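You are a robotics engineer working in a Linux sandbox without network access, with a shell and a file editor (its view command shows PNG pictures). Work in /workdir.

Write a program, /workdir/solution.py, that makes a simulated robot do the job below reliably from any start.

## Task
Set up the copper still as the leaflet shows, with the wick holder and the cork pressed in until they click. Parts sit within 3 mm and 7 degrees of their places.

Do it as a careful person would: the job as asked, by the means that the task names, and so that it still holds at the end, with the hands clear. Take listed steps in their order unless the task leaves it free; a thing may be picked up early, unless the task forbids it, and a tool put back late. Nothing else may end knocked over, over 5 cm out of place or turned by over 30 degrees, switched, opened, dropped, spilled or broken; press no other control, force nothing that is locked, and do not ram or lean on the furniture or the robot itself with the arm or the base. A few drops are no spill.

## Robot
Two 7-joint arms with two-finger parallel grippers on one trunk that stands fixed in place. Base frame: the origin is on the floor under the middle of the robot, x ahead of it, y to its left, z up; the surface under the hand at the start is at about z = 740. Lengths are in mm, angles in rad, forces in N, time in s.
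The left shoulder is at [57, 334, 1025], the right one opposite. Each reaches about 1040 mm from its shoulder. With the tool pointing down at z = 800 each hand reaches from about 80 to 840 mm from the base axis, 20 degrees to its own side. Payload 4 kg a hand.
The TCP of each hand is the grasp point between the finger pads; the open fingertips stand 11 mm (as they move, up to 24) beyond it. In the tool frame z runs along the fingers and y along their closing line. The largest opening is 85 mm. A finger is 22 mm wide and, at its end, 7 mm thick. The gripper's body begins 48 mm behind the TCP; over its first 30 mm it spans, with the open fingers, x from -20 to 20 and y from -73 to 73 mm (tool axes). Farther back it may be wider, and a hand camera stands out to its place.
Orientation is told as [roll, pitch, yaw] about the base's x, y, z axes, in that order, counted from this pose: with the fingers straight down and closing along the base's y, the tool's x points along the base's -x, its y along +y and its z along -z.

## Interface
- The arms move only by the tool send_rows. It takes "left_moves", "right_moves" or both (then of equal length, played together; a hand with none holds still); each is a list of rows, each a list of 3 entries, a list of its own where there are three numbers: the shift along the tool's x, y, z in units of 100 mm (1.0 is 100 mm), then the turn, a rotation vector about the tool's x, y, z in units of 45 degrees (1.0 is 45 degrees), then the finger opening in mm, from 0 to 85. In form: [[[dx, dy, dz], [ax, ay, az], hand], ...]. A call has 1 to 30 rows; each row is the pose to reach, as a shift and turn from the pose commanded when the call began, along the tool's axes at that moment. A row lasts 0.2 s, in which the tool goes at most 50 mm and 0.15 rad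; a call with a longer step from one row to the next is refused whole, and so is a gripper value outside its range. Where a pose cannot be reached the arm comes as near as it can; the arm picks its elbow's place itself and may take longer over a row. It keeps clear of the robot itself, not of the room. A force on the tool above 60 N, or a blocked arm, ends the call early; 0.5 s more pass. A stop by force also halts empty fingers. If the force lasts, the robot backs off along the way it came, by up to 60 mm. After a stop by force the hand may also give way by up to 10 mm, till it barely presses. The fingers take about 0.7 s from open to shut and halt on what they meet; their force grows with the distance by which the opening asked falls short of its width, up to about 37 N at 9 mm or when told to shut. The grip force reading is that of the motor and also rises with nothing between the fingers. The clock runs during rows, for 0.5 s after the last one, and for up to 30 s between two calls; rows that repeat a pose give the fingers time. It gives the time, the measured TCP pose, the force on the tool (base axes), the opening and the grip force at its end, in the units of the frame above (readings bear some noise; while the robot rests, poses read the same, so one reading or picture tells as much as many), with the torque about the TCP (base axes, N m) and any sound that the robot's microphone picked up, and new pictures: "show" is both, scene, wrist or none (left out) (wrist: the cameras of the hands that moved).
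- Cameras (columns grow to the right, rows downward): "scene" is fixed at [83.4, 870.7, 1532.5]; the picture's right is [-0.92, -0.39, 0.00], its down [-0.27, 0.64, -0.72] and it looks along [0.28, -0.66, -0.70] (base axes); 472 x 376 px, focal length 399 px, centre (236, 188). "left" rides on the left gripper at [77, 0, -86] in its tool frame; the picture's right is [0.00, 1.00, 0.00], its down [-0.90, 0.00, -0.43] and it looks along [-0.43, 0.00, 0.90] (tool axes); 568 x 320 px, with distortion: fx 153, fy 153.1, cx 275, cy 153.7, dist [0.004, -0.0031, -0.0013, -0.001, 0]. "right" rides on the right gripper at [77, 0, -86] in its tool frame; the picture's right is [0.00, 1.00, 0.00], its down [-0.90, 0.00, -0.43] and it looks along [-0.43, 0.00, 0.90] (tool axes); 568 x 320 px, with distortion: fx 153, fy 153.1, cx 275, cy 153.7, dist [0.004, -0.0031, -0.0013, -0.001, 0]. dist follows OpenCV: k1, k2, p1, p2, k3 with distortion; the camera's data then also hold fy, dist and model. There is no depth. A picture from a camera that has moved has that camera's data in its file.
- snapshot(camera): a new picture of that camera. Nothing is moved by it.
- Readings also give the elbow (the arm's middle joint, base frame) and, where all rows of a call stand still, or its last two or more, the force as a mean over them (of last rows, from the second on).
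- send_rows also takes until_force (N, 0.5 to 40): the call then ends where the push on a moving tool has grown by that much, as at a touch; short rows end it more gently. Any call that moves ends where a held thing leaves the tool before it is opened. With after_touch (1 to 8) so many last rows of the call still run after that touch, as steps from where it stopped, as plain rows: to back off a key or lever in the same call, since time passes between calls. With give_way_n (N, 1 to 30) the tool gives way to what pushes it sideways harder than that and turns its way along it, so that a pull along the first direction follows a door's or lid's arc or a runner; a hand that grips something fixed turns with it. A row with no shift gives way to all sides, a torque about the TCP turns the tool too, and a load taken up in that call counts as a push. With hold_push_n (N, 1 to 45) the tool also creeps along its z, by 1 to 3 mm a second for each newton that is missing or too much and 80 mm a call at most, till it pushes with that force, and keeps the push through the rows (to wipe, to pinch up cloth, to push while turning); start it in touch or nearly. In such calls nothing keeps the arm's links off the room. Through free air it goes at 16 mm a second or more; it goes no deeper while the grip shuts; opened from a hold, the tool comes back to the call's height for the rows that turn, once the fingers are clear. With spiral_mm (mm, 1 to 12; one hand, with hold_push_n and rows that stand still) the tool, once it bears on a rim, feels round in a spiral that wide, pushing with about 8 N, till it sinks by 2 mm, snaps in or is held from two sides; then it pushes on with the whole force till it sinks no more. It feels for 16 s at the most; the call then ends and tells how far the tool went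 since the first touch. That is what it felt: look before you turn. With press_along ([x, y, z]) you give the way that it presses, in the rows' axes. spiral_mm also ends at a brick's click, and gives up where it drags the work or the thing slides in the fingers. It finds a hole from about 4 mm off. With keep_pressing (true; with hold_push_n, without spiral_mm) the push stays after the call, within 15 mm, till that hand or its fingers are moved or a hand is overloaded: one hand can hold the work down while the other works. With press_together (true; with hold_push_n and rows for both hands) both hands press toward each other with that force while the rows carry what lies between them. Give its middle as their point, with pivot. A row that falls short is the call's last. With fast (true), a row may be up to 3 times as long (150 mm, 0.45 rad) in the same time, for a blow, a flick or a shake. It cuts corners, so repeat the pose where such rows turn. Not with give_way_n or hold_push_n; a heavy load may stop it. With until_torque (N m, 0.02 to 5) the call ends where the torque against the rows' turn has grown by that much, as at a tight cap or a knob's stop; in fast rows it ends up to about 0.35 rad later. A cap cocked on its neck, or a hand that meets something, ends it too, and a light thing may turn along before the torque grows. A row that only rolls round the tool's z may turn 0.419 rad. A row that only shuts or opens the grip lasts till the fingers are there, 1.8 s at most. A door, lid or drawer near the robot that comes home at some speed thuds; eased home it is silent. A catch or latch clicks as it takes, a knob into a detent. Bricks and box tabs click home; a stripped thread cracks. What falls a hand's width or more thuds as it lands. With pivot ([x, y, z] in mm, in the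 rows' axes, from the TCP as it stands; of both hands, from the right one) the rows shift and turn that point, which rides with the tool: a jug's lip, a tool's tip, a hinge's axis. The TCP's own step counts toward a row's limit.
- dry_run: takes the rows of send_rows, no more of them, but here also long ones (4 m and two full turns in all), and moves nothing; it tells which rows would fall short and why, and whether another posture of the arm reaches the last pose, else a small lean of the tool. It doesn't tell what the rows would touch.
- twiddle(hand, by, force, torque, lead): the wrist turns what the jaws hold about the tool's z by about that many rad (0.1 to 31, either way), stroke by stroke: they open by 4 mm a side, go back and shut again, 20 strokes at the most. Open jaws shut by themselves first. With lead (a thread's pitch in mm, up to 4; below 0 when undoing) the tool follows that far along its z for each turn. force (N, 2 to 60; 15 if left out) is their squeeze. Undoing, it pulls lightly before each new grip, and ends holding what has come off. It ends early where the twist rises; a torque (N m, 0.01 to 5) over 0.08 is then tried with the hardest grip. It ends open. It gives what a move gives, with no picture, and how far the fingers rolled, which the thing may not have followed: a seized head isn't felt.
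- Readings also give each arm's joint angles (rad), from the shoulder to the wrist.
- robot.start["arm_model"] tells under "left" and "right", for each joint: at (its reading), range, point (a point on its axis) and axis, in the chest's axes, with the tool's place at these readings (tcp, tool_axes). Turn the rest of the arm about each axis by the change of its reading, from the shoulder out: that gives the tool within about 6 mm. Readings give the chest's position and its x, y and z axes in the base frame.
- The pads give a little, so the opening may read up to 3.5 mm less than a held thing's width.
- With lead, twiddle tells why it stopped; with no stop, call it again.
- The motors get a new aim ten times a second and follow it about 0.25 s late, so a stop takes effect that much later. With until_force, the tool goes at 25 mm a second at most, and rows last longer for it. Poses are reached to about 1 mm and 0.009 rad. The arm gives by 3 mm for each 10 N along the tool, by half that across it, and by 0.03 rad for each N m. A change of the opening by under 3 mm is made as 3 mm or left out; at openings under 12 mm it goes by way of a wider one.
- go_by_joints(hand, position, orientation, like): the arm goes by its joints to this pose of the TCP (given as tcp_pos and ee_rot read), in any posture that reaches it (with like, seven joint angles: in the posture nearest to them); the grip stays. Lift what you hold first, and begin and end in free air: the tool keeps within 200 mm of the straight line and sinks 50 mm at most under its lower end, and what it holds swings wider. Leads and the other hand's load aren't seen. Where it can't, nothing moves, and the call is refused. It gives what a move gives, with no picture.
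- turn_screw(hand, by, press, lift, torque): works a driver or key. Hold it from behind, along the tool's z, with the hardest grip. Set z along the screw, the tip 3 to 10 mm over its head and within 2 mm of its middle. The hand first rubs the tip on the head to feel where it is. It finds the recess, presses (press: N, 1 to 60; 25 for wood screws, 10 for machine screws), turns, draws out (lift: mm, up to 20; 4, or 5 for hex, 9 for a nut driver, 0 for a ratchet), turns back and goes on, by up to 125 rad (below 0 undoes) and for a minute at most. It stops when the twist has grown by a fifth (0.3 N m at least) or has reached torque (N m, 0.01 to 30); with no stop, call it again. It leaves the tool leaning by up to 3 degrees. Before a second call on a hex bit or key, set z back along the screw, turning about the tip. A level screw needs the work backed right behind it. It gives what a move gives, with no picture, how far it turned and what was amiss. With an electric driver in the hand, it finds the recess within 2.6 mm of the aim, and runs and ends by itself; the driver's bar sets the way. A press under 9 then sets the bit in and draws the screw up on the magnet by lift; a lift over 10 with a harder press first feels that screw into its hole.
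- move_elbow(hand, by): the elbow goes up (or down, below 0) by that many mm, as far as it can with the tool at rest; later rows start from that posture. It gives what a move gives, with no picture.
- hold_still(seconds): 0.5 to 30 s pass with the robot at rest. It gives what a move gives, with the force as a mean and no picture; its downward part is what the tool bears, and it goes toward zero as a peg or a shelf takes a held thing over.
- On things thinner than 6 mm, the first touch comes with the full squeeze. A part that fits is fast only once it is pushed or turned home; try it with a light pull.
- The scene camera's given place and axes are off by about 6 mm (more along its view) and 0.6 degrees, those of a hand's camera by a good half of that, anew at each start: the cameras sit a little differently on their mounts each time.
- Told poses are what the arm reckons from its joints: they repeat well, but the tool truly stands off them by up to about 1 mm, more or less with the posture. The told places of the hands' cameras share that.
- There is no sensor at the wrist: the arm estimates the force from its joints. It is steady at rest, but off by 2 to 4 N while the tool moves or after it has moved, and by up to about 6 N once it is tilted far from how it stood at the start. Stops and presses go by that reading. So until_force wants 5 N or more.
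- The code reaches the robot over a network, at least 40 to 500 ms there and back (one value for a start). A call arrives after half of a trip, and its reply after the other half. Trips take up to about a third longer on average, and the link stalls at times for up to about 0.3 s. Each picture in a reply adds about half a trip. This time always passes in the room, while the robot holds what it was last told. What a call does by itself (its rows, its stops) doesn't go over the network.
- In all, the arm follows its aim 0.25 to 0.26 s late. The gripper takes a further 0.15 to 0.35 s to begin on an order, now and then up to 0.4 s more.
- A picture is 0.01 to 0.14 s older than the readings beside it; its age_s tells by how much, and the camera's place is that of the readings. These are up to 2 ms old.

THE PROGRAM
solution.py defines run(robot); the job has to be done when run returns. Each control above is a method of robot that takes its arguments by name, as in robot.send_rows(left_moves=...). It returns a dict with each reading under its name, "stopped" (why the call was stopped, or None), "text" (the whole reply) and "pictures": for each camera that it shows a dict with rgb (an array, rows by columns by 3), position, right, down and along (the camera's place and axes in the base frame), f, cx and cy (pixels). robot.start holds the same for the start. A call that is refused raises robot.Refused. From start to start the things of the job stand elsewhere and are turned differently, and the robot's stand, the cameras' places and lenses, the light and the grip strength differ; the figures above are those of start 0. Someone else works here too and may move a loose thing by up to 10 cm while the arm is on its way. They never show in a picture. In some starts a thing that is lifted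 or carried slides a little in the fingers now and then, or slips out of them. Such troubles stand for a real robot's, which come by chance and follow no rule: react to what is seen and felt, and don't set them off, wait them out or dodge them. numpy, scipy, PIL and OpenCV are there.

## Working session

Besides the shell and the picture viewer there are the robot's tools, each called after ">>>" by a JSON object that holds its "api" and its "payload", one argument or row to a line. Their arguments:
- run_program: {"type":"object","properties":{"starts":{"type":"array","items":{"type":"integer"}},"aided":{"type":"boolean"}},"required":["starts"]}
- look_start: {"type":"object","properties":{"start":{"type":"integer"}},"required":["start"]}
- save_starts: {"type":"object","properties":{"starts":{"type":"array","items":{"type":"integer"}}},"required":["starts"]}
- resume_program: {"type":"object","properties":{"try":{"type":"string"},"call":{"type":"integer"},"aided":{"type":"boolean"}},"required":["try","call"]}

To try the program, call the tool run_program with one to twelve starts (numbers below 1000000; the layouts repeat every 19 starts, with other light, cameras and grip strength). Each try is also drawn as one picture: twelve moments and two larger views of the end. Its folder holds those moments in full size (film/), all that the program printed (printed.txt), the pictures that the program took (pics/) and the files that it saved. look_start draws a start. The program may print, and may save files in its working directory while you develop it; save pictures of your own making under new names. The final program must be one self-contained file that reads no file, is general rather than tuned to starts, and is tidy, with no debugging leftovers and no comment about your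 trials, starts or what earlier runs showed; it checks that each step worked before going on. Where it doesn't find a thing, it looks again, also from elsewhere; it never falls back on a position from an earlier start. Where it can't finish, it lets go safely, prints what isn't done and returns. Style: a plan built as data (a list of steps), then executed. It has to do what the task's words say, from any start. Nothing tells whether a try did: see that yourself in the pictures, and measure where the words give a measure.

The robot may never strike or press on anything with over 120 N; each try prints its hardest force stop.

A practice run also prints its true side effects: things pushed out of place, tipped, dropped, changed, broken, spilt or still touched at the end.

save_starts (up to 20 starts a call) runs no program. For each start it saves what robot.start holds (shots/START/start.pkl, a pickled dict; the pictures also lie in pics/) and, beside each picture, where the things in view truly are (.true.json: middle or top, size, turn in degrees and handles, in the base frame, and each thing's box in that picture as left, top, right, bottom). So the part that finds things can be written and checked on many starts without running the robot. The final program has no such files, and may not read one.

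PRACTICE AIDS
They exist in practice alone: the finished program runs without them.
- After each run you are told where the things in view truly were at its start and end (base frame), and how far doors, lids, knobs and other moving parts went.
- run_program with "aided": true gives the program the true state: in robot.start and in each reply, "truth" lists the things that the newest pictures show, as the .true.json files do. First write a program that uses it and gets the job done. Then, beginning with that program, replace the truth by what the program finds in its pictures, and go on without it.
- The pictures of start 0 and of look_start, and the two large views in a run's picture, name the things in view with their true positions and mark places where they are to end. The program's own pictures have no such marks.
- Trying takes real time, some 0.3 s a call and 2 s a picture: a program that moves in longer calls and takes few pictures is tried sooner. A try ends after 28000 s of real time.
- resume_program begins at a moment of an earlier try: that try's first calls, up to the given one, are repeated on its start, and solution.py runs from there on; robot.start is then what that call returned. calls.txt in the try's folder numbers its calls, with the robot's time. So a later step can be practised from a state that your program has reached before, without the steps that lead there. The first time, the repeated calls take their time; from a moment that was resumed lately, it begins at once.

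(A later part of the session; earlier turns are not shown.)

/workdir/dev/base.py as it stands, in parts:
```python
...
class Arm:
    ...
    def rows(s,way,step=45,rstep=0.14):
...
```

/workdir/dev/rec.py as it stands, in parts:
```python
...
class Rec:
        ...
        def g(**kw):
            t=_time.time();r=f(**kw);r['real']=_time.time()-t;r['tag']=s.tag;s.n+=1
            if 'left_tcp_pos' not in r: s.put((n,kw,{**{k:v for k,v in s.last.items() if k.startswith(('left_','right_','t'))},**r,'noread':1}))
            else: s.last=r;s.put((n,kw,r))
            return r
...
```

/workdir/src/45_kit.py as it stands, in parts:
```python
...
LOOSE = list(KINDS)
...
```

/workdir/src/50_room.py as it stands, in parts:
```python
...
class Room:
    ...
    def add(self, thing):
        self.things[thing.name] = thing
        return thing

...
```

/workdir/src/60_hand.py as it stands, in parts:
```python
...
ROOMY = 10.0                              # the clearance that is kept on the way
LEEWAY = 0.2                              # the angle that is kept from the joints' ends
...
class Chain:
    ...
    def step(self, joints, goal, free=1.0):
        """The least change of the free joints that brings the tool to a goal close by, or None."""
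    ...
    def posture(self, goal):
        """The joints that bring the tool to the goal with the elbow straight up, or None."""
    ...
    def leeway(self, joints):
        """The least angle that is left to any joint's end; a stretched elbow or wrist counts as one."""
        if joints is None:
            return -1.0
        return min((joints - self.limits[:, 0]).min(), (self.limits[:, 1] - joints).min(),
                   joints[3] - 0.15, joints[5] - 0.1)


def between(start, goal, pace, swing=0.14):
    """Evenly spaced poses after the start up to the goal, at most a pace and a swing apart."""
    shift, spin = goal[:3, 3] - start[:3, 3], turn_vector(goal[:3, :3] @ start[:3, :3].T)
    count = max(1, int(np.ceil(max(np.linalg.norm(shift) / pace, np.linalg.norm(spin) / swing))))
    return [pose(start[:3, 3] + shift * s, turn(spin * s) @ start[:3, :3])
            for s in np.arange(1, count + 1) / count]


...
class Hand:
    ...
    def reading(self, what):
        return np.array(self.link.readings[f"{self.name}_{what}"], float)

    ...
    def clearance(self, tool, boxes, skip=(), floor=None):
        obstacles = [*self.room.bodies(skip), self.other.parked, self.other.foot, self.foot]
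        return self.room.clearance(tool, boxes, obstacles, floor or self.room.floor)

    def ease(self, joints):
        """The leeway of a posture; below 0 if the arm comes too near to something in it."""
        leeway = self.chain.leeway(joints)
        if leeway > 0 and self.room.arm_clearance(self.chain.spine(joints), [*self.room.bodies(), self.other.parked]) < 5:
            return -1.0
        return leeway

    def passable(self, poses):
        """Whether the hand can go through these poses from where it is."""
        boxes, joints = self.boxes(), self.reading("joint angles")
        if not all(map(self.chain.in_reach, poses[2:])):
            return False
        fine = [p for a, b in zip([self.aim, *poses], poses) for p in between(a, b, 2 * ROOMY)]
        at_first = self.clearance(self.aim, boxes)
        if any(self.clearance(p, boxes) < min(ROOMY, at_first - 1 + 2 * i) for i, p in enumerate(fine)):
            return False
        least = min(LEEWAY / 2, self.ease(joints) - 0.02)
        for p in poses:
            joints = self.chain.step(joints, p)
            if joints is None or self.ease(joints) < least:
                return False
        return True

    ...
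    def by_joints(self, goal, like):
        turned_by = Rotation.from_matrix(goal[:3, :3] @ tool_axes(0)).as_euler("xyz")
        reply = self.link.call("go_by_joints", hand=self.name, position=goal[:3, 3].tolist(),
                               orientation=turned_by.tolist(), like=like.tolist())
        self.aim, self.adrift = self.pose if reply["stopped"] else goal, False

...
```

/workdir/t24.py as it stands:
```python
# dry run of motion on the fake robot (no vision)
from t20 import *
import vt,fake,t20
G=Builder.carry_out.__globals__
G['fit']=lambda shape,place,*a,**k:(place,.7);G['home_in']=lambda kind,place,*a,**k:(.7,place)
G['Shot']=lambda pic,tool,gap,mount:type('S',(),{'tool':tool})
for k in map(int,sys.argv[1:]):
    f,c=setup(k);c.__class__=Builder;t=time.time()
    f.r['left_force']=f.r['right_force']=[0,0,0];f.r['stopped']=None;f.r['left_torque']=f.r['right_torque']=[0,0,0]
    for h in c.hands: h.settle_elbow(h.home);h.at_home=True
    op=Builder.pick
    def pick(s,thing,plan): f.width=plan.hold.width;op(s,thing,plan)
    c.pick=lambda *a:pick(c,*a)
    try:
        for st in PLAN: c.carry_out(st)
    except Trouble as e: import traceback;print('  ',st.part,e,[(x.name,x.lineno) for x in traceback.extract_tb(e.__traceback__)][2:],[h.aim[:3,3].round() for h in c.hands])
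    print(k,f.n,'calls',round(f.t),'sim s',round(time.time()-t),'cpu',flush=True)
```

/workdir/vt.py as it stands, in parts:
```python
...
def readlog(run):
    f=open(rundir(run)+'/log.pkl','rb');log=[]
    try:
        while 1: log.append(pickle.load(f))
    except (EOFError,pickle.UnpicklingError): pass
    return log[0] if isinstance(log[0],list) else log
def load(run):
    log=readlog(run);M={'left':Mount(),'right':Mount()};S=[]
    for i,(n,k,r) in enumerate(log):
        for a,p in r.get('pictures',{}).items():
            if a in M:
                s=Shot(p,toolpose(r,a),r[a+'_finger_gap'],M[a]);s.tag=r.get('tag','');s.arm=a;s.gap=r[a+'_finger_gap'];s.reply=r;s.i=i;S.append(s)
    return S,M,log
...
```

```bash
cd /workdir && python3 - <<'E'
import json,glob,collections
S=collections.defaultdict(set)
for f in glob.glob('shots/*/pics/*.true.json'):
    d=json.load(open(f))
    for t in (d if isinstance(d,list) else d.get('things',d)):
        S[t['name']].add(tuple(t.get('size',())))
print(t)
for k,v in S.items(): print(k,len(v),sorted(v)[:3])
E
cat gfit.py; cat t3.py | head -60
```

```text
{'name': 'cooling coil', 'centre': [675.0, -11.0, 761.0], 'size': [46.0, 46.0, 126.0], 'yaw': 146.0, 'tilt': 90, 'foot_top_z': [738.0, 784.0], 'box': [200, 180, 236, 200]}
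still board 1 [(270.0, 140.0, 32.0)]
spirit lamp 1 [(44.0, 44.0, 27.0)]
iron leg 1 [(15.0, 15.0, 64.0)]
trivet ring 1 [(109.0, 106.0, 12.0)]
copper boiler 1 [(98.0, 98.0, 69.0)]
sieve plate 1 [(52.0, 52.0, 17.0)]
copper column 1 [(58.0, 58.0, 56.0)]
lavender basket 1 [(48.0, 48.0, 46.0)]
onion dome 1 [(70.0, 70.0, 60.0)]
blue flask 1 [(34.0, 34.0, 50.0)]
small funnel 1 [(34.0, 34.0, 33.0)]
cooler tripod 1 [(75.0, 70.0, 92.0)]
cooler can 1 [(59.0, 59.0, 94.0)]
cooling coil 1 [(46.0, 46.0, 126.0)]
# dev tool: joint fit of shape parameters, pose and mounts
from vt import *
import vt
def tagged(shape_fn,par,names,place,shot,P):
    # numeric sensitivity of outline to parameters: signed normal distance to the perturbed outline
    out=[];px=shot.project(P[0]);e=carry(inverse(place),shot.eye)
    from scipy.spatial import cKDTree
    res=[]
    for sh in [shape_fn]+names:
        Q,W=sh.outline(e,0.5);res.append((carry(place,Q),W@place[:3,:3].T))
    for Q,W in res:
        d,i=cKDTree(Q).query(P[0]);q=shot.project(Q[i]);n=unit(shot.project(Q[i]+0.1*W[i])-q)[:,::-1]*[1,-1]
        cs=(n*P[1]).sum(1);v=((q-px)*n).sum(1)*np.sign(cs);v[(d>0.6)|(abs(cs)<0.9)]=np.nan;out.append(v)
    return np.nan_to_num((np.array(out[1:])-out[0]).T/0.1) if names else np.zeros((len(px),0))
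def gfit(fn,par,free,sets,dofs=(0,1),mounts=(),spreads=(3,2,1.5,1,1,.7,.7),prior=2.0,verbose=True):
    # sets: list of [place, shots, dofs?, hiders?]
    par=dict(par);p0=dict(par)
    for sp in spreads:
        sh=fn(**par);alts=[fn(**{**par,k:par[k]+0.1}) for k in free]
        N=len(free)+6*len(sets)+6*len(mounts);H=np.eye(N)*1e-3;g=np.zeros(N);rr=[]
        for k,n in enumerate(free): H[k,k]+=1/prior**2;g[k]+=(p0[n]-par[n])/prior**2
        for j,st in enumerate(sets):
            o=len(free)+6*j
            for d in range(6):
                if d not in (st[2] if len(st)>2 else dofs): H[o+d,o+d]+=1e12
            for s in st[1]:
                P=edges_near(s,sh,st[0],sp,st[3] if len(st)>3 else ())
                if not len(P[0]): continue
                J=np.zeros((len(P[0]),N));J[:,:len(free)]=np.clip(tagged(sh,par,alts,st[0],s,P),-4,4) if free else 0
                J[:,o:o+6]=pixel_rates(s,P[0],P[1],st[0][:3,3])
                for m,M in enumerate(mounts):
                    if M is s.mount:
                        r=pixel_rates(s,P[0],P[1],s.eye);C=s.camera[:3,:3];a=len(free)+6*len(sets)+6*m
                        J[:,a:a+6]=-np.hstack([r[:,:3]@C,r[:,3:]@C])
                w=P[3]**2/(1+(P[2]/(0.6*sp))**2);H+=J.T@(J*w[:,None]);g+=J.T@(w*P[2]);rr.append(np.sqrt((w*P[2]**2).sum()/w.sum()))
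        x=np.linalg.solve(H,g)
        for k,n in enumerate(free): par[n]+=x[k]
        for j,st in enumerate(sets): st[0]=moved(st[0],x[len(free)+6*j:][:6],st[0][:3,3])
        for m,M in enumerate(mounts):
            y=x[len(free)+6*len(sets)+6*m:][:6];M.fix=M.fix@pose(y[:3],turn(y[3:]))
    if verbose:
        sd=np.sqrt(np.diag(np.linalg.inv(H)))
        print(' '.join(f'{n}={par[n]:.2f}({sd[k]:.1f})' for k,n in enumerate(free)),'rms',np.mean(rr).round(2))
        for st in sets: print('  ',st[0][:3,3],np.degrees([yaw_of(st[0]),tilt_of(st[0])]))
        for M in mounts: print('   mount',M.fix[:3,3],np.degrees(turn_vector(M.fix[:3,:3])))
    return par
from gfit import *
fL=pickle.load(open('fixL0.pkl','rb'));fR=pickle.load(open('fixR0.pkl','rb'))
A=[]
for r in('005','006','007'):
    S,M,log=load(r);M['left'].fix=fL;M['right'].fix=fR
    A.append([s for s in S if not(r=='005' and s.arm=='right')])
def tipz(g): return 11+np.sqrt(57.15**2-(g/2-4.9)**2)-43
B,C=BRASS,COPPER
def lathe(rows):
    names=[];par={}
    def fn(**p):
        return Shape(Lathe([tuple(p.get(v,par.get(v)) if isinstance(v,str) else v for v in row[:2])+(row[2],) for row in rows]))
    return fn
D={
'lamp':([(0,0,B),(22,0,B),(22,'a',B),('b','c',B),('n','d',B),('n',27,B),('e',27,B),('i',25.8,HOLE),('i',19,HOLE),(0,19,HOLE)],dict(a=11,b=19,c=15,n=9.5,d=19,e=7,i=5.5),[465,602],44,5),
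'boiler':([(0,0,C),('f',0,C),('f','a',C),('g','a',C),('b',15,C),('c',23,C),(49,31,C),('d',39,C),('e',46,C),(29,'h',B),(29,69,B),('i',69,B),('j',67.5,B),('j','k',B),('l','k',HOLE),('l',53,HOLE),(0,53,HOLE)],dict(f=34,a=6,g=38,b=45,c=48,d=47,e=41,h=54,i=27.5,j=26.5,k=57,l=22),[491,336],58,55),
'column':([(0,0,B),('f',0,B),('f','a',B),(29,'a',C),(29,56,C),('i',56,C),('i','k',C),('l','k',HOLE),(0,'k',HOLE)],dict(f=26,a=8,i=26.5,k=10,l=19),[383,351],58,32),
'dome':([(0,0,B),('f',0,B),('f','a',B),('g','a',C),('b',17,C),(35,24,C),('c',30,C),('d',36,C),('n','h',B),('n',60,B),('e',60,B),('i',58.8,HOLE),('i',50,HOLE),(0,50,HOLE)],dict(f=26,a=8,g=29,b=33.5,c=33,d=27,n=10.3,h=46,e=7,i=5.8),[296,514],21,48),
'basket':([(0,0,STEEL),(24,0,STEEL),(24,'a',PURPLE),('n','a',STEEL),('n',46,STEEL),(0,46,STEEL)],dict(a=23,n=6),[434,524],12,28),
'plate':([(0,0,STEEL),(26,0,STEEL),(26,'a',STEEL),('n','a',STEEL),('n',17,STEEL),(0,17,STEEL)],dict(a=2,n=6),[300,328],12,4),
'can':([(0,0,C),('f',0,C),('f','a',C),(29,'a',C),(29,'h',B),(29.5,'h',B),(29.5,94,B),('e',94,B),('i',92.5,C),('i',10,C),(0,10,C)],dict(f=20,a=6,h=89,e=27.5,i=26.5),[479,-247],59,72),
'flask':([(0,0,BLUE),(17,0,BLUE),(17,'a',BLUE),('n','b',BLUE),('n',50,BLUE),('i',50,HOLE),('i',40,HOLE),(0,40,HOLE)],dict(a=33,n=8,b=42,i=5),[217,224],0,0),
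'funnel':([(0,0,STEEL),(4,0,STEEL),(4,12,STEEL),(17,'a',STEEL),(17,33,STEEL),('i',33,STEEL),('i','a',STEEL),(2,13,STEEL)],dict(a=25,i=15),[389,-20],0,0),
'cork':([(0,0,CORK),(5.5,0,CORK),(5.5,'a',CORK),('n','a',CORK),('n','h',CORK),('e','h',CORK),('i',20,HOLE),(0,20,HOLE)],dict(a=8,n=10,h=22,e=4,i=2.5),[349,115],0,0),
'thermo':([(0,0,STEEL),(2,0,STEEL),(2,20,STEEL),('n',20,STEEL),('n','h',STEEL),(0,'h',STEEL)],dict(n=15,h=32),[399,45],0,0),
'lid':([(0,0,B),(26,0,B),(26,'a',B),('r','a',B),('r','b',B),('n','b',B),('n','h',B),('i','h',HOLE),('i',8,HOLE),(0,8,HOLE)],dict(a=5,r=29.5,b=9,n=13,h=20,i=9),[467,-382],0,0),
}
ims=[]
for name in sys.argv[1:]:
    rows,par,xy,w,tip=D[name];fn=lathe(rows)
    table=[s for s in A[0]+A[2] if s.tag==name]
    if name=='lid': table+=[A[2][16]]
    st=[[pose([*xy,740]),table,(0,1) if name in('cork','thermo','lid') else (0,1,2)]]
    for s in A[2]:
        if s.tag in(name+'_hand',name+'_side'):
            h=s.arm if s.tag.endswith('hand') else {'left':'right','right':'left'}[s.arm]
            st.append([toolpose(s.reply,h)@pose([0,0,tip+tipz(w)],tool_axes(0)),[s],(0,1,2)])
    print(name)
    gfit(fn,par,[],st,spreads=(4,3,2,1.5),verbose=False)
    par=gfit(fn,par,list(par),st,spreads=(3,2,2,1.5,1.5,1,1,.7))
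    sh=fn(**par);pairs=[(s,t[0]) for t in st for s in t[1]]
    for s,pl in (pairs[1:2]+pairs[-2:] if len(st)>1 else pairs[:2]):
        ims.append(overlay(s,[(sh,pl)],None,2.6*sh.reach*153/np.linalg.norm(s.eye-carry(pl,sh.middle))*1.15,300))
sheet(ims,6)
```

```bash
cd /workdir
cat t20.py | head -30; cat > t26.py <<'E'
# why do routes fail
exec(open('t24.py').read().split("for k in map")[0])
import collections
def why(self,poses):
    boxes, joints = self.boxes(), self.reading("joint angles")
    if not all(map(self.chain.in_reach, poses[2:])): return 'reach'
    fine = [p for a, b in zip([self.aim, *poses], poses) for p in between(a, b, 2 * ROOMY)]
    at_first = self.clearance(self.aim, boxes)
    for i,p in enumerate(fine):
        if self.clearance(p, boxes) < min(ROOMY, at_first - 1 + 2 * i): return 'clear%d'%(4*i//len(fine))
    least = min(LEEWAY / 2, self.ease(joints) - 0.02)
    for i,p in enumerate(poses):
        joints = self.chain.step(joints, p)
        if joints is None: return 'ik'
        if self.ease(joints) < least:
            if self.chain.leeway(joints)>=least: return 'arm%d'%(4*i//len(poses))
            L=self.chain.limits;m=np.minimum(joints-L[:,0],L[:,1]-joints);m[3]=min(m[3],joints[3]-.15);m[5]=min(m[5],joints[5]-.1)
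            return 'j%d_%d'%(m.argmin()+1,4*i//len(poses))
    return 'ok'
C=collections.Counter();last=[None]
def passable(self,poses):
    w=why(self,poses);C[w]+=1;last[0]=(self,poses[-1])
    if w=='ok': C.clear()
    return w=='ok'
G['Hand'].passable=passable
exec("for k in map"+open('t24.py').read().split("for k in map")[1].replace("[h.aim[:3,3].round() for h in c.hands])","dict(C));h,g=last[0];print('    ',h.name,'from',h.aim[:3,3].round(),h.aim[:3,2],h.reading('joint angles'),'\\n     to',g[:3,3].round(),g[:3,2],h.chain.posture(g),h.clearance(h.aim,h.boxes()),h.clearance(g,h.boxes()))"))
E
export OMP_NUM_THREADS=1 OPENBLAS_NUM_THREADS=1; (timeout 560 python3 t26.py 0 3 4 7 > o1.txt 2>&1 &  timeout 560 python3 t26.py 11 13 15 17 > o2.txt 2>&1; wait); cat o1.txt o2.txt
```

```text
from fake import *
from sv import RUNS
def setup(k):
    f=Fake(k);c=Crew(f);P=pickle.load(open(rundir(RUNS[k])+'/parts.pkl','rb'));fx,tb,ps=pickle.load(open(rundir(RUNS[k])+'/room2.pkl','rb'))
    c.know_table(tb);r=c.room;r.floor=TABLE+15
    for n,p in P.items():
        if n=='leaflet': r.add(Thing(n,LEAFLET,p,8))
        elif n=='board': r.add(Thing(n,BOARD,p))
        elif n in RACKS:
            r.add(Thing(n,RACKS[n][0],p))
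            for m,at in RACKS[n][1].items(): r.add(Thing(m,KINDS[m].shape,p@pose(at)))
        else: r.add(Thing(n,KINDS[n].shape,p))
    return f,c
if __name__=='__main__':
  t=time.time();
  for k in map(int,sys.argv[1:]):
    f,c=setup(k);out=[];T=time.time()
    for st in PLAN:
        th=c.room.things[st.part];goal=c.room.things['board'].pose@pose(st.seat);t=time.time()
        A,B=Site(c.room,th,th.pose),Site(c.room,th,shifted(goal,UP*3.5*st.clicks),st.depth+25);tr=plan_transfer(c.hands,A,B,12)
        D=lambda tr:f'{tr.hand.name[0]} {tr.hold.cost:.1f}+{tr.start.cost:.1f}+{tr.end.cost:.1f} '+'/'.join('%.0f'%np.degrees(np.arccos(min(1,-(x.place@tr.hold.tool)[2,2]))) for x in(tr.start,tr.end))
        if not tr or tr.cost>3.6 or time.time()-t>2:
            o=f'{st.part[:5]} '+(D(tr) if tr else 'NONE')
            if not tr or tr.start.cost>1.5:
                re=plan_relay(c.hands,th,A,B,tr.cost+1.5 if tr else 18);o+=' RELAY '+(D(re)+f' w{re.hold.width:.0f} ={re.total:.1f}' if re else 'NONE')
            out.append(o+f' {time.time()-t:.0f}s')
        th.put(goal)
    print(k,f'{time.time()-T:.0f}s','; '.join(out),flush=True)
   wick holder the right arm finds no free way [('fetch_and_fit', 201), ('set_down', 160), ('travel', 279)] {'clear0': 66}
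     right from [300. 281. 829.] [ 0.13  0.12 -0.98] [ 1.09  0.94 -0.31  1.15  0.41  0.96 -0.74] 
     to [374. 208. 789.] [-0.  0. -1.] [ 1.04  0.99  0.    1.11 -0.    1.04 -2.61] 8.6553955 18.08914473252605
0 50 calls 77 sim s 9 cpu
   cork the left camera can't get a view [('fetch_and_fit', 203), ('measure', 117), ('look_at', 328)] {'clear0': 143, 'reach': 65}
     left from [ 521. -108.  795.] [ 0.  0. -1.] [ 0.55  1.08 -0.53  1.02  0.5   1.16  0.54] 
     to [ 482.   67. 1074.] [-0.09 -0.08 -0.99] [ 0.49  0.48  0.    1.14 -0.11  1.57 -1.18] 13.245323 30.0
3 399 calls 593 sim s 23 cpu
   coil the right arm finds no free way [('fetch_and_fit', 201), ('set_down', 160), ('travel', 279)] {'clear3': 37, 'clear2': 7, 'clear0': 17, 'clear1': 1, 'reach': 4}
     right from [ 528. -165.  826.] [ 0.39 -0.35 -0.85] [0.93 0.71 0.4  1.87 0.55 0.55 0.59] 
     to [ 391. -451.  845.] [-0.42 -0.16 -0.9 ] [-0.16  0.66  0.    1.76  0.25  1.14 -0.03] 14.766638 4.54441987209043
4 272 calls 429 sim s 16 cpu
   sieve the right camera can't get a view [('fetch_and_fit', 203), ('measure', 117), ('look_at', 328)] {'clear0': 139, 'reach': 58, 'clear3': 10, 'clear2': 1}
     right from [320. 341. 807.] [ 0.21  0.12 -0.97] [ 1.06  1.16 -0.62  0.86  0.82  1.14  2.04] 
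     to [557.  11. 973.] [ 0.2  -0.35 -0.91] [0.8  0.85 0.   0.88 0.4  1.54 1.26] 13.583801 24.94686
7 259 calls 383 sim s 15 cpu
   lid the left camera can't get a view [('fetch_and_fit', 203), ('measure', 117), ('look_at', 328)] {'clear0': 164, 'reach': 44}
     left from [ 317. -213.  816.] [ 0.23 -0.08 -0.97] [ 0.84  0.95 -0.74  1.42  0.98  1.01  1.61] 
     to [ 534.   54. 1057.] [-0.09 -0.08 -0.99] [ 0.46  0.63  0.    0.94 -0.11  1.62 -1.16] 13.132874 30.0
11 316 calls 482 sim s 20 cpu
   wick holder the left arm finds no free way [('fetch_and_fit', 199), ('<lambda>', 7), ('pick', 6), ('pick', 64), ('travel', 279)] {'clear1': 4, 'arm0': 2, 'clear0': 21, 'clear2': 3, 'clear3': 21, 'reach': 15}
     left from [ 531. -293.  833.] [ 0.22 -0.38 -0.9 ] [ 0.88  1.03 -0.03  0.97 -0.07  0.7   0.19] 
     to [ 528. -321.  796.] [ 0.88  0.   -0.48] [ 1.28  1.37  0.    0.75  1.25  1.08 -1.97] 30.0 14.164307
13 77 calls 122 sim s 12 cpu
   coil the right arm finds no free way [('fetch_and_fit', 199), ('<lambda>', 7), ('pick', 6), ('pick', 64), ('travel', 279)] {'reach': 7, 'clear2': 2, 'clear3': 41, 'clear0': 9, 'clear1': 7}
     right from [ 749. -463.  817.] [ 0.03 -0.2  -0.98] [-0.11  1.13  0.    0.7   0.2   1.26 -1.38] 
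     to [ 754. -562.  847.] [ 0.07 -0.37 -0.92] [-0.17  1.12  0.    0.7   0.39  1.21  0.69] 20.790594 1.9662188559855167
15 261 calls 382 sim s 13 cpu
   coil the right arm finds no free way [('fetch_and_fit', 201), ('set_down', 160), ('travel', 279)] {'clear0': 42, 'clear3': 17, 'clear2': 2, 'clear1': 1, 'reach': 4}
     right from [ 640. -332.  823.] [-0.16  0.09 -0.98] [ 0.15  1.    0.47  1.06 -0.46  1.36 -1.38] 
     to [ 368. -555.  842.] [-0.07 -0.17 -0.98] [-0.48  0.46  0.    2.05  0.32  0.63  0.22] 15.201565 9.337240063150716
17 264 calls 387 sim s 15 cpu
```

```bash
cd /workdir && for k in 5 14 18 20; do echo == $k; grep -B2 " slid" runs/013_start$k/notes.txt | grep -v "slid\|^--" | cut -c1-150; done
```

```text
== 5
104 hold gripped 0.12 [ 0.0 -0.0  0.0] [-0.0  0.0] 0.39 [-0.7  0.0 -0.6] [1.2 0.0] tip 0.7 gap 34.1
108 hold view 0.2 [-0.0 -0.0 -0.0] [0.0 0.0] 0.5 [-0.4 -0.0  0.1] [-4.6 -0.0] tip 2.2 gap 34.1
250 spiral [-0.5  4.5 -1.7] [-0.8 -0.4  0.7] 8 ['the left tool went since the first touch: [-0.6, 4.5, -6.5]', 'stopped in row 10 (left hand): it sank
251 hold after 0.47 [ 0.1  0.5 -0.2] [-0.2 -0.8] 0.59 [ 1.1  1.5 -3.0] [-1.0 -1.4] tip 2.9 gap 6.0
344 hold gripped 0.43 [-0.1  0.7 -0.1] [-0.0  0.0] 0.68 [-1.5  0.3 -0.4] [-4.2 -0.0] tip 2.3 gap 12.0
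347 hold view 0.29 [-0.2  0.8 -0.1] [-0.0 -0.0] 0.61 [-2.6  0.3 -1.7] [-3.0  0.0] tip 3.6 gap 12.0
365 hold gripped 0.4 [-0.1  0.4 -0.0] [0.0 0.0] 0.52 [-0.7  0.6 -0.3] [-1.3  0.0] tip 2.9 gap 17.9
368 hold view 0.36 [-0.1  0.1 -0.1] [0.0 0.0] 0.78 [-1.7 -0.1 -0.9] [-2.9  0.0] tip 7.0 gap 17.9
374 spiral [ 1.7 -1.8 -3.3] [4.7 3.4 8.0] 18 ['the right tool went since the first touch: [1.9, -2.7, -1.3]']
375 hold after 0.66 [-0.0 -0.2  0.0] [-0.0  0.0] 0.76 [-0.5  0.0 -0.1] [-6.3  0.0] tip 12.9 gap 17.9
== 14
145 insert err [0.0 0.4] left 4.6 [ 1.0  1.9 -0.3] [-40.0   4.0 -41.0] True
146 hold rim 0.58 [-0.1  0.7 -0.1] [0.0 0.0] 0.71 [-1.4  0.9 -0.4] [-3.9 -0.0] tip 2.0 gap 18.0
== 18
104 hold gripped 0.13 [-0.0 -0.0 -0.0] [0.0 0.0] 0.18 [0.6 0.0 0.5] [-2.0 -0.0] tip 0.7 gap 34.0
107 hold view 0.29 [-0.0  0.1 -0.0] [-0.0  0.0] 0.61 [-1.1 -0.1 -0.3] [-4.4 -0.0] tip 2.7 gap 34.0
== 20
214 offset [2.1 1.0]
216 hold above 0.26 [-0.0  0.2 -0.0] [0.0 0.0] 0.42 [ 0.1  0.4 -0.2] [3.0 0.0] tip 2.1 gap 14.8
```

```bash
cd /workdir && python3 nv.py 013_start5 "hold (gripped|above)" 0 97 410 
```

```text
33
```

View /workdir/v/a.png

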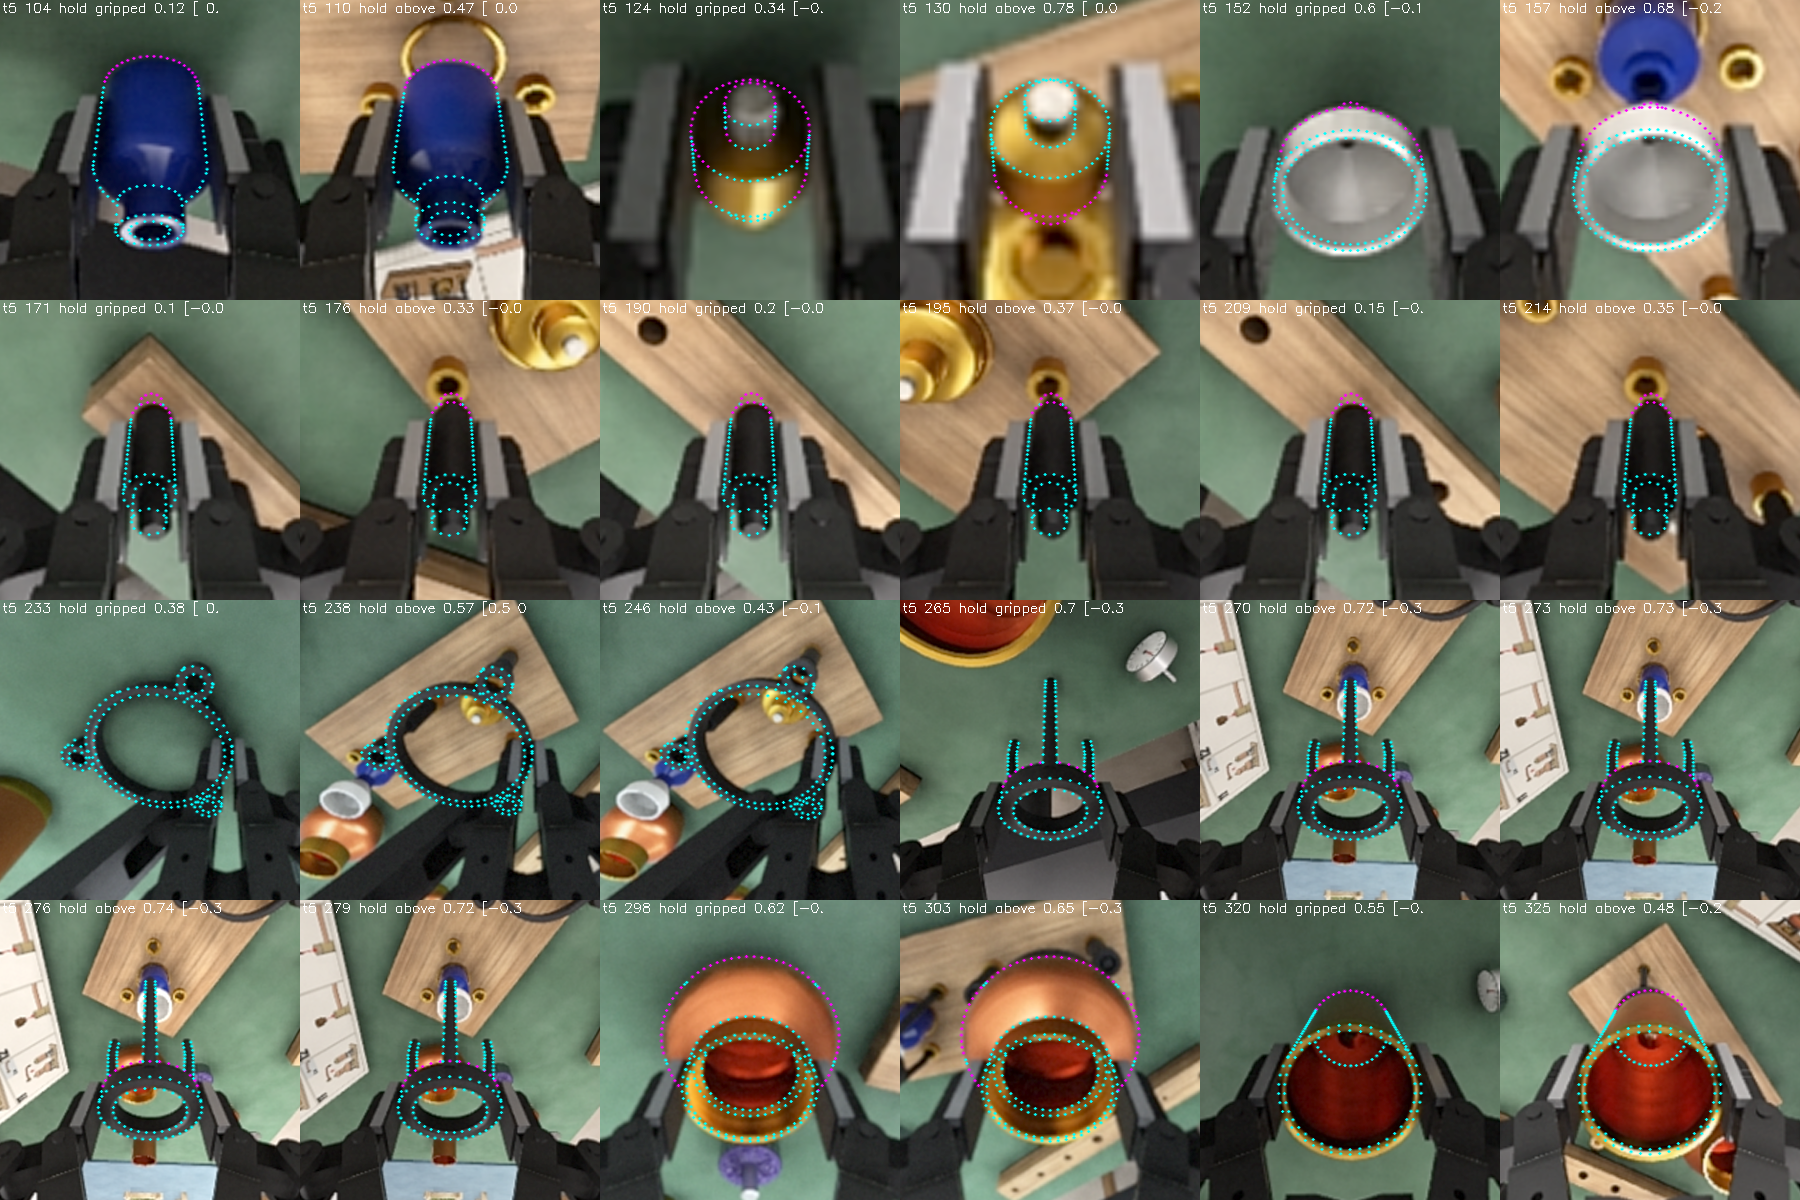

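```bash
cd /workdir && cat > cl.py <<'E'
# python3 cl.py RUN from to : list calls
from vt import *
log=readlog(sys.argv[1]);n=0;lo,hi=int(sys.argv[2]),int(sys.argv[3])
np.set_printoptions(precision=1,floatmode='fixed')
for name,k,r in log:
    if name=='note':
        if lo<=n<=hi and (len(sys.argv)>4 or k['what']!='hold'): print('   #',k['line'][:130])
        continue
    n+=name!='start'
    if lo<=n<=hi and name!='snapshot':
        h='left' if 'left_moves' in k or k.get('hand')=='left' else 'right';rows=k.get(h+'_moves',[])
        print(n,name[:6],h[0],len(rows),{a:b for a,b in k.items() if a in('until_force','hold_push_n','spiral_mm')},(np.array(rows[-1][0])*100 if rows else ''),'->',np.array(r[h+'_tcp_pos']),'F',np.array(r[h+'_force']),'g',r[h+'_finger_gap'],'t',r['t'],(r['stopped'] or '')[:45],[l for l in r['text'].split('\n') if l.startswith('heard') or 'reach' in l])
E
python3 cl.py 013_start5 266 284; python3 cl.py 013_start5 392 400; python3 cl.py 013_start20 380 386
```

```text
266 send_r r 3 {} [ -9.9   0.0 -38.8] -> [ 369.9 -331.6  876.7] F [ 1.4  1.2 -2.1] g 55.6 t 436.7  []
267 send_r r 22 {} [ -51.0 -476.6  -24.3] -> [587.1  94.1 914.4] F [-1.1  0.4 -0.7] g 55.6 t 441.9  []
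   # 268 sight board 0.79 [-0.1  0.6 -1.6] 0.4
269 send_r r 8 {} [ 83.1   0.9 -54.8] -> [635.1  20.4 959.4] F [-0.2 -0.3 -1.5] g 55.6 t 444.4  []
271 send_r r 19 {'until_force': 9} [22.8  0.0 89.1] -> [636.4  20.3 867.5] F [ 1.0 -0.1  0.5] g 55.6 t 449.1  []
272 send_r r 7 {} [-21.8   0.0 -85.3] -> [636.1  20.1 955.8] F [ 0.2 -0.3 -2.1] g 55.6 t 451.3  []
274 send_r r 18 {'until_force': 9} [21.8  0.0 85.3] -> [636.4  20.0 867.5] F [-0.6 -1.0  0.9] g 55.6 t 455.8  []
275 send_r r 7 {} [-21.8   0.0 -85.3] -> [635.6  19.8 955.4] F [ 0.4  0.1 -1.0] g 55.6 t 457.8  []
277 send_r r 18 {'until_force': 9} [21.8  0.0 85.3] -> [635.9  20.6 867.4] F [-0.1  1.7  0.9] g 55.6 t 462.3  []
278 send_r r 7 {} [-21.8   0.0 -85.3] -> [635.5  19.7 955.7] F [ 0.8 -0.1 -2.1] g 55.6 t 464.5  []
280 send_r r 18 {'until_force': 9} [21.8  0.0 85.3] -> [635.9  20.2 866.8] F [-0.1 -0.9 -0.7] g 55.6 t 469.0  []
281 send_r r 10 {'until_force': 6} [ 3.2  0.0 12.6] -> [635.4  20.6 860.7] F [-0.9 -0.8  0.2] g 55.6 t 471.2 stopped in row 8 (right hand): the force on t []
   # 281 insert err [0.9 0.5] left 5.4 [-0.9 -0.8  0.2] [-3.0  3.0  7.0] True
283 send_r r 10 {'hold_push_n': 8, 'spiral_mm': 4} [0.0 0.0 0.0] -> [634.3  20.0 854.4] F [-1.7 -0.7  1.4] g 55.6 t 474.4 stopped in row 10 (right hand): it sank and b []
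   # 283 spiral [-0.2 -0.1 -0.9] [-1.7 -0.7  1.4] 3 ['the right tool went since the first touch: [-1.2, -0.4, -6.4]', 'stopped in row 1
392 send_r l 15 {} [-429.6  156.8 -227.3] -> [520.0 -49.5 938.4] F [ 0.1  0.3 -2.1] g 58.0 t 667.0  []
   # 393 sight board 0.76 [-0.8  2.4 -1.1] -0.1
   # 393 sight boiler 0.62 [ 0.2  0.7 -2.0] 0.0
   # 393 parent boiler [ 1.2 -0.1]
394 send_r l 4 {} [ 72.7  -0.5 -23.4] -> [575.5 -95.0 964.7] F [-1.4 -0.4 -2.7] g 58.0 t 668.8  []
396 send_r l 6 {'until_force': 9} [-6.5  0.0 25.2] -> [575.6 -94.6 941.3] F [-2.1 -1.0  2.2] g 58.0 t 670.9  []
397 send_r l 2 {} [  7.0   0.0 -27.1] -> [574.8 -94.9 966.9] F [-0.8  1.5 -3.0] g 58.0 t 671.9  []
399 send_r l 6 {'until_force': 9} [-7.0  0.0 27.1] -> [574.9 -95.2 941.0] F [-1.8 -0.1  1.8] g 58.0 t 673.9  []
400 send_r l 2 {} [  7.0   0.0 -27.1] -> [575.2 -94.6 967.3] F [-1.1  0.5 -2.7] g 58.0 t 675.1  []
380 send_r l 3 {} [-10.7   0.0 -32.3] -> [612.2 338.6 816.0] F [-1.1 -1.3 -1.3] g 17.6 t 647.6  []
381 send_r l 21 {} [-142.5  325.7 -133.7] -> [509.3  14.6 986.6] F [-1.2  0.0  0.5] g 17.6 t 652.6  []
   # 382 sight board 0.8 [ 0.8  0.2 -1.1] -0.2
   # 382 sight can 0.47 [ 0.0 -2.3 -2.5] 0.0
   # 382 parent can [-0.6  0.3]
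   # 382 offset [-0.7  2.2]
383 send_r l 14 {} [ 56.4   0.6 -96.2] -> [ 499.4  -35.9 1085.5] F [-1.4 -1.9  0.9] g 17.2 t 656.5  []
385 send_r l 21 {'until_force': 9} [-98.9   0.0  32.1] -> [ 499.8  -36.7 1043.1] F [-1.1 -1.9  2.8] g 0.0 t 659.1 stopped in row 9 (left hand): the held thing  []
   # 385 TROUBLE the coil slipped out of the fingers
386 send_r l 11 {} [-100.1  229.6 -390.7] -> [ 344.7  400.0 1069.4] F [-0.9 -1.7  0.5] g 40.0 t 662.2  ['heard: thud']
```

```bash
cd /workdir && python3 nv.py 013_start20,013_start5 "hold|sight can" 0 362 385 raw
```

```text
12
```

View /workdir/v/a.png

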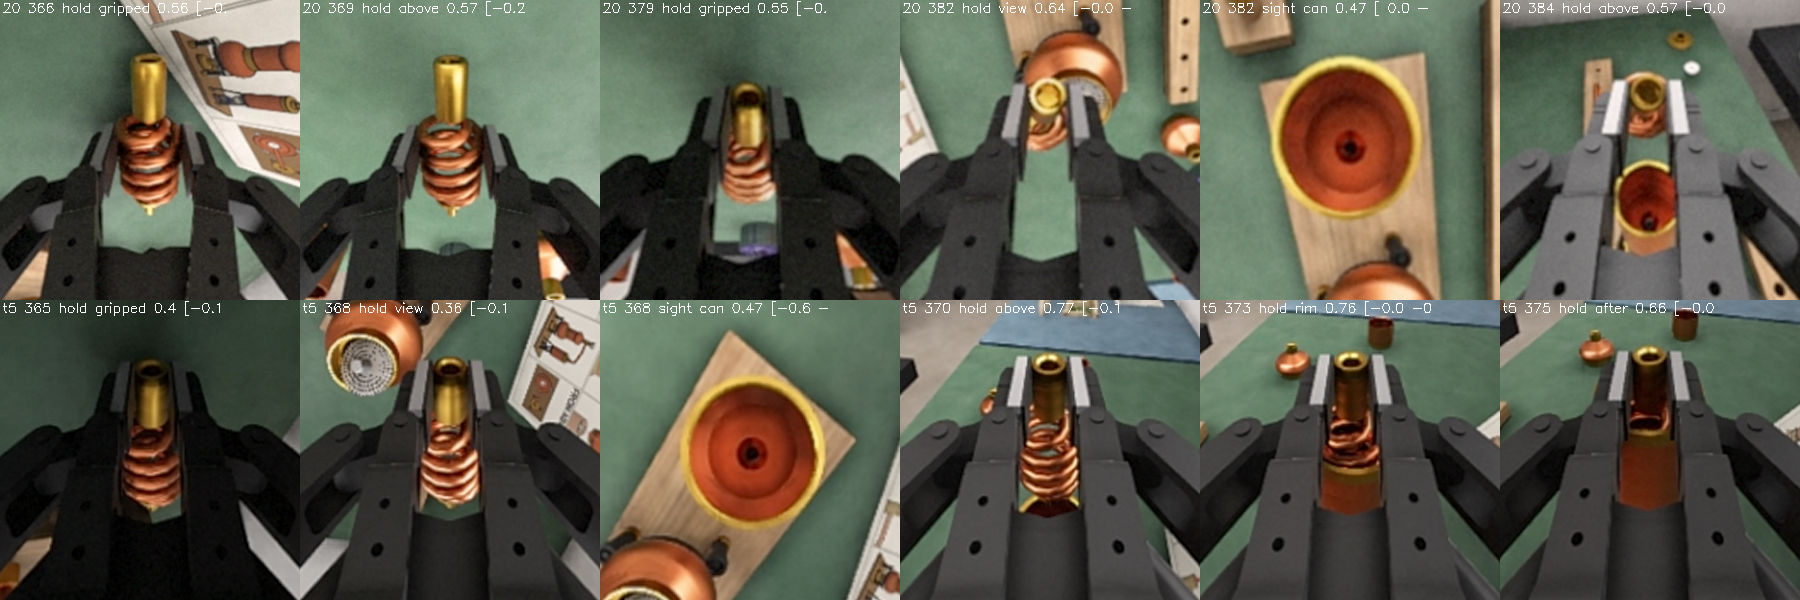

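```bash
cd /workdir
python3 cl.py 013_start18 150 163 | cut -c1-210; python3 cl.py 013_start5 131 141 | cut -c1-210; python3 nv.py 013_start18,013_start14 "hold (above|rim|after)|inspect" 0 143 163 raw
```

```text
150 send_r l 10 {'until_force': 6} [-12.3   0.0   4.1] -> [505.9  -3.4 810.9] F [-1.4  3.8  0.8] g 17.6 t 334.3 stopped in row 8 (left hand): the force on th []
   # 150 insert err [0.2 0.1] left 4.5 [-1.4  3.8  0.8] [-16.0   6.0 -60.0] True
152 send_r l 10 {'hold_push_n': 25, 'spiral_mm': 4} [0.0 0.0 0.0] -> [500.3  -7.2 803.6] F [-1.3  2.7 -0.9] g 17.6 t 340.7 stopped in row 10 (left hand): it sank and be []
   # 152 spiral [-5.4 -3.7 -2.8] [-1.3  2.7 -0.9] 6 ['the left tool went since the first touch: [-5.6, -3.9, -6.7]', 'stopped in row 10
154 send_r l 1 {} [0.0 0.0 0.0] -> [500.3  -7.2 803.6] F [-0.9  2.8 -1.4] g 32.0 t 343.1  []
155 send_r l 3 {} [32.9  0.7 -8.5] -> [500.6  -7.6 837.9] F [-1.1  3.5 -1.2] g 32.0 t 344.7  []
156 send_r l 13 {} [ 7.9  0.2 20.1] -> [517.1   6.4 840.9] F [1.3 1.3 0.9] g 0.0 t 348.3  []
157 send_r l 12 {'until_force': 7} [ 0.0  0.0 23.0] -> [517.7   5.7 829.1] F [0.6 1.8 0.7] g 0.0 t 351.3 stopped in row 10 (left hand): the force on t []
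158 send_r l 10 {'hold_push_n': 38} [0.0 0.0 0.0] -> [522.0  -2.5 828.7] F [-2.2 -1.1 38.0] g 0.0 t 354.3  []
   # 158 press 3.9 3.5 [-2.2 -1.1 38.0] ["stopped in row 10 (left hand): the force on the tool changed by as much as was asked; the com
159 send_r l 3 {} [  0.0   1.0 -29.0] -> [518.1   5.3 831.9] F [ 0.9  0.5 -1.8] g 0.0 t 355.8  []
160 go_by_ l 0 {}  -> [521.9  -2.8 838.5] F [ 1.6  0.6 -0.3] g 0.0 t 357.0  []
162 send_r l 2 {} [-60.9  -9.8   9.4] -> [468.3 -33.0 829.1] F [1.4 0.4 0.5] g 30.0 t 359.9  []
   # 163 inspect 0.49 moved [1.9 0.0] off [-1.7 -3.3 -0.7] tilt 0.9
   # 163 STEP funnel
131 send_r r 3 {'until_force': 9} [-13.3   0.0   4.4] -> [564.5 -82.8 815.7] F [-3.0 -1.3  2.8] g 17.9 t 232.5  []
132 send_r r 10 {'until_force': 6} [-12.3  -0.0   4.1] -> [564.4 -82.4 808.5] F [-2.0 -1.0  4.2] g 17.9 t 235.0 stopped in row 9 (right hand): the force on t []
   # 132 insert err [0.4 0.4] left 3.3 [-2.0 -1.0  4.2] [43.0  5.0 42.0] True
134 send_r r 10 {'hold_push_n': 25, 'spiral_mm': 4} [0.0 0.0 0.0] -> [563.3 -80.6 800.8] F [-2.9 -2.3  5.4] g 17.6 t 241.2 stopped in row 10 (right hand): it sank and b ['heard: snap']
   # 134 spiral [-0.7  2.2 -4.4] [-2.9 -2.3  5.4] 6 ['the right tool went since the first touch: [-1.0, 1.9, -7.2]', 'heard: snap', 'st
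136 send_r r 1 {} [0.0 0.0 0.0] -> [564.6 -80.2 799.7] F [-3.7 -1.5  2.7] g 32.8 t 242.6  []
137 send_r r 2 {} [27.1 -0.1 -6.9] -> [564.3 -80.5 828.8] F [-3.3 -1.3  1.4] g 32.8 t 243.6  []
138 send_r r 13 {} [14.5  0.6 17.5] -> [576.0 -96.8 838.0] F [-0.3  0.0  0.5] g 0.0 t 247.0  []
139 send_r r 12 {'until_force': 7} [ 0.0  0.0 23.0] -> [576.4 -96.8 825.3] F [-1.1 -0.5  2.1] g 0.0 t 249.8 stopped in row 10 (right hand): the force on  []
140 send_r r 10 {'hold_push_n': 38} [0.0 0.0 0.0] -> [577.7 -96.2 824.8] F [-12.1  -6.3  37.9] g 0.0 t 252.4  []
   # 140 press 1.8 1.3 [-12.1  -6.3  37.9] ["stopped in row 10 (right hand): the force on the tool changed by as much as was asked; the
141 send_r r 3 {} [  0.1  -0.1 -34.9] -> [576.3 -97.0 836.9] F [-0.4 -0.4  0.0] g 0.0 t 253.6  []
10
```

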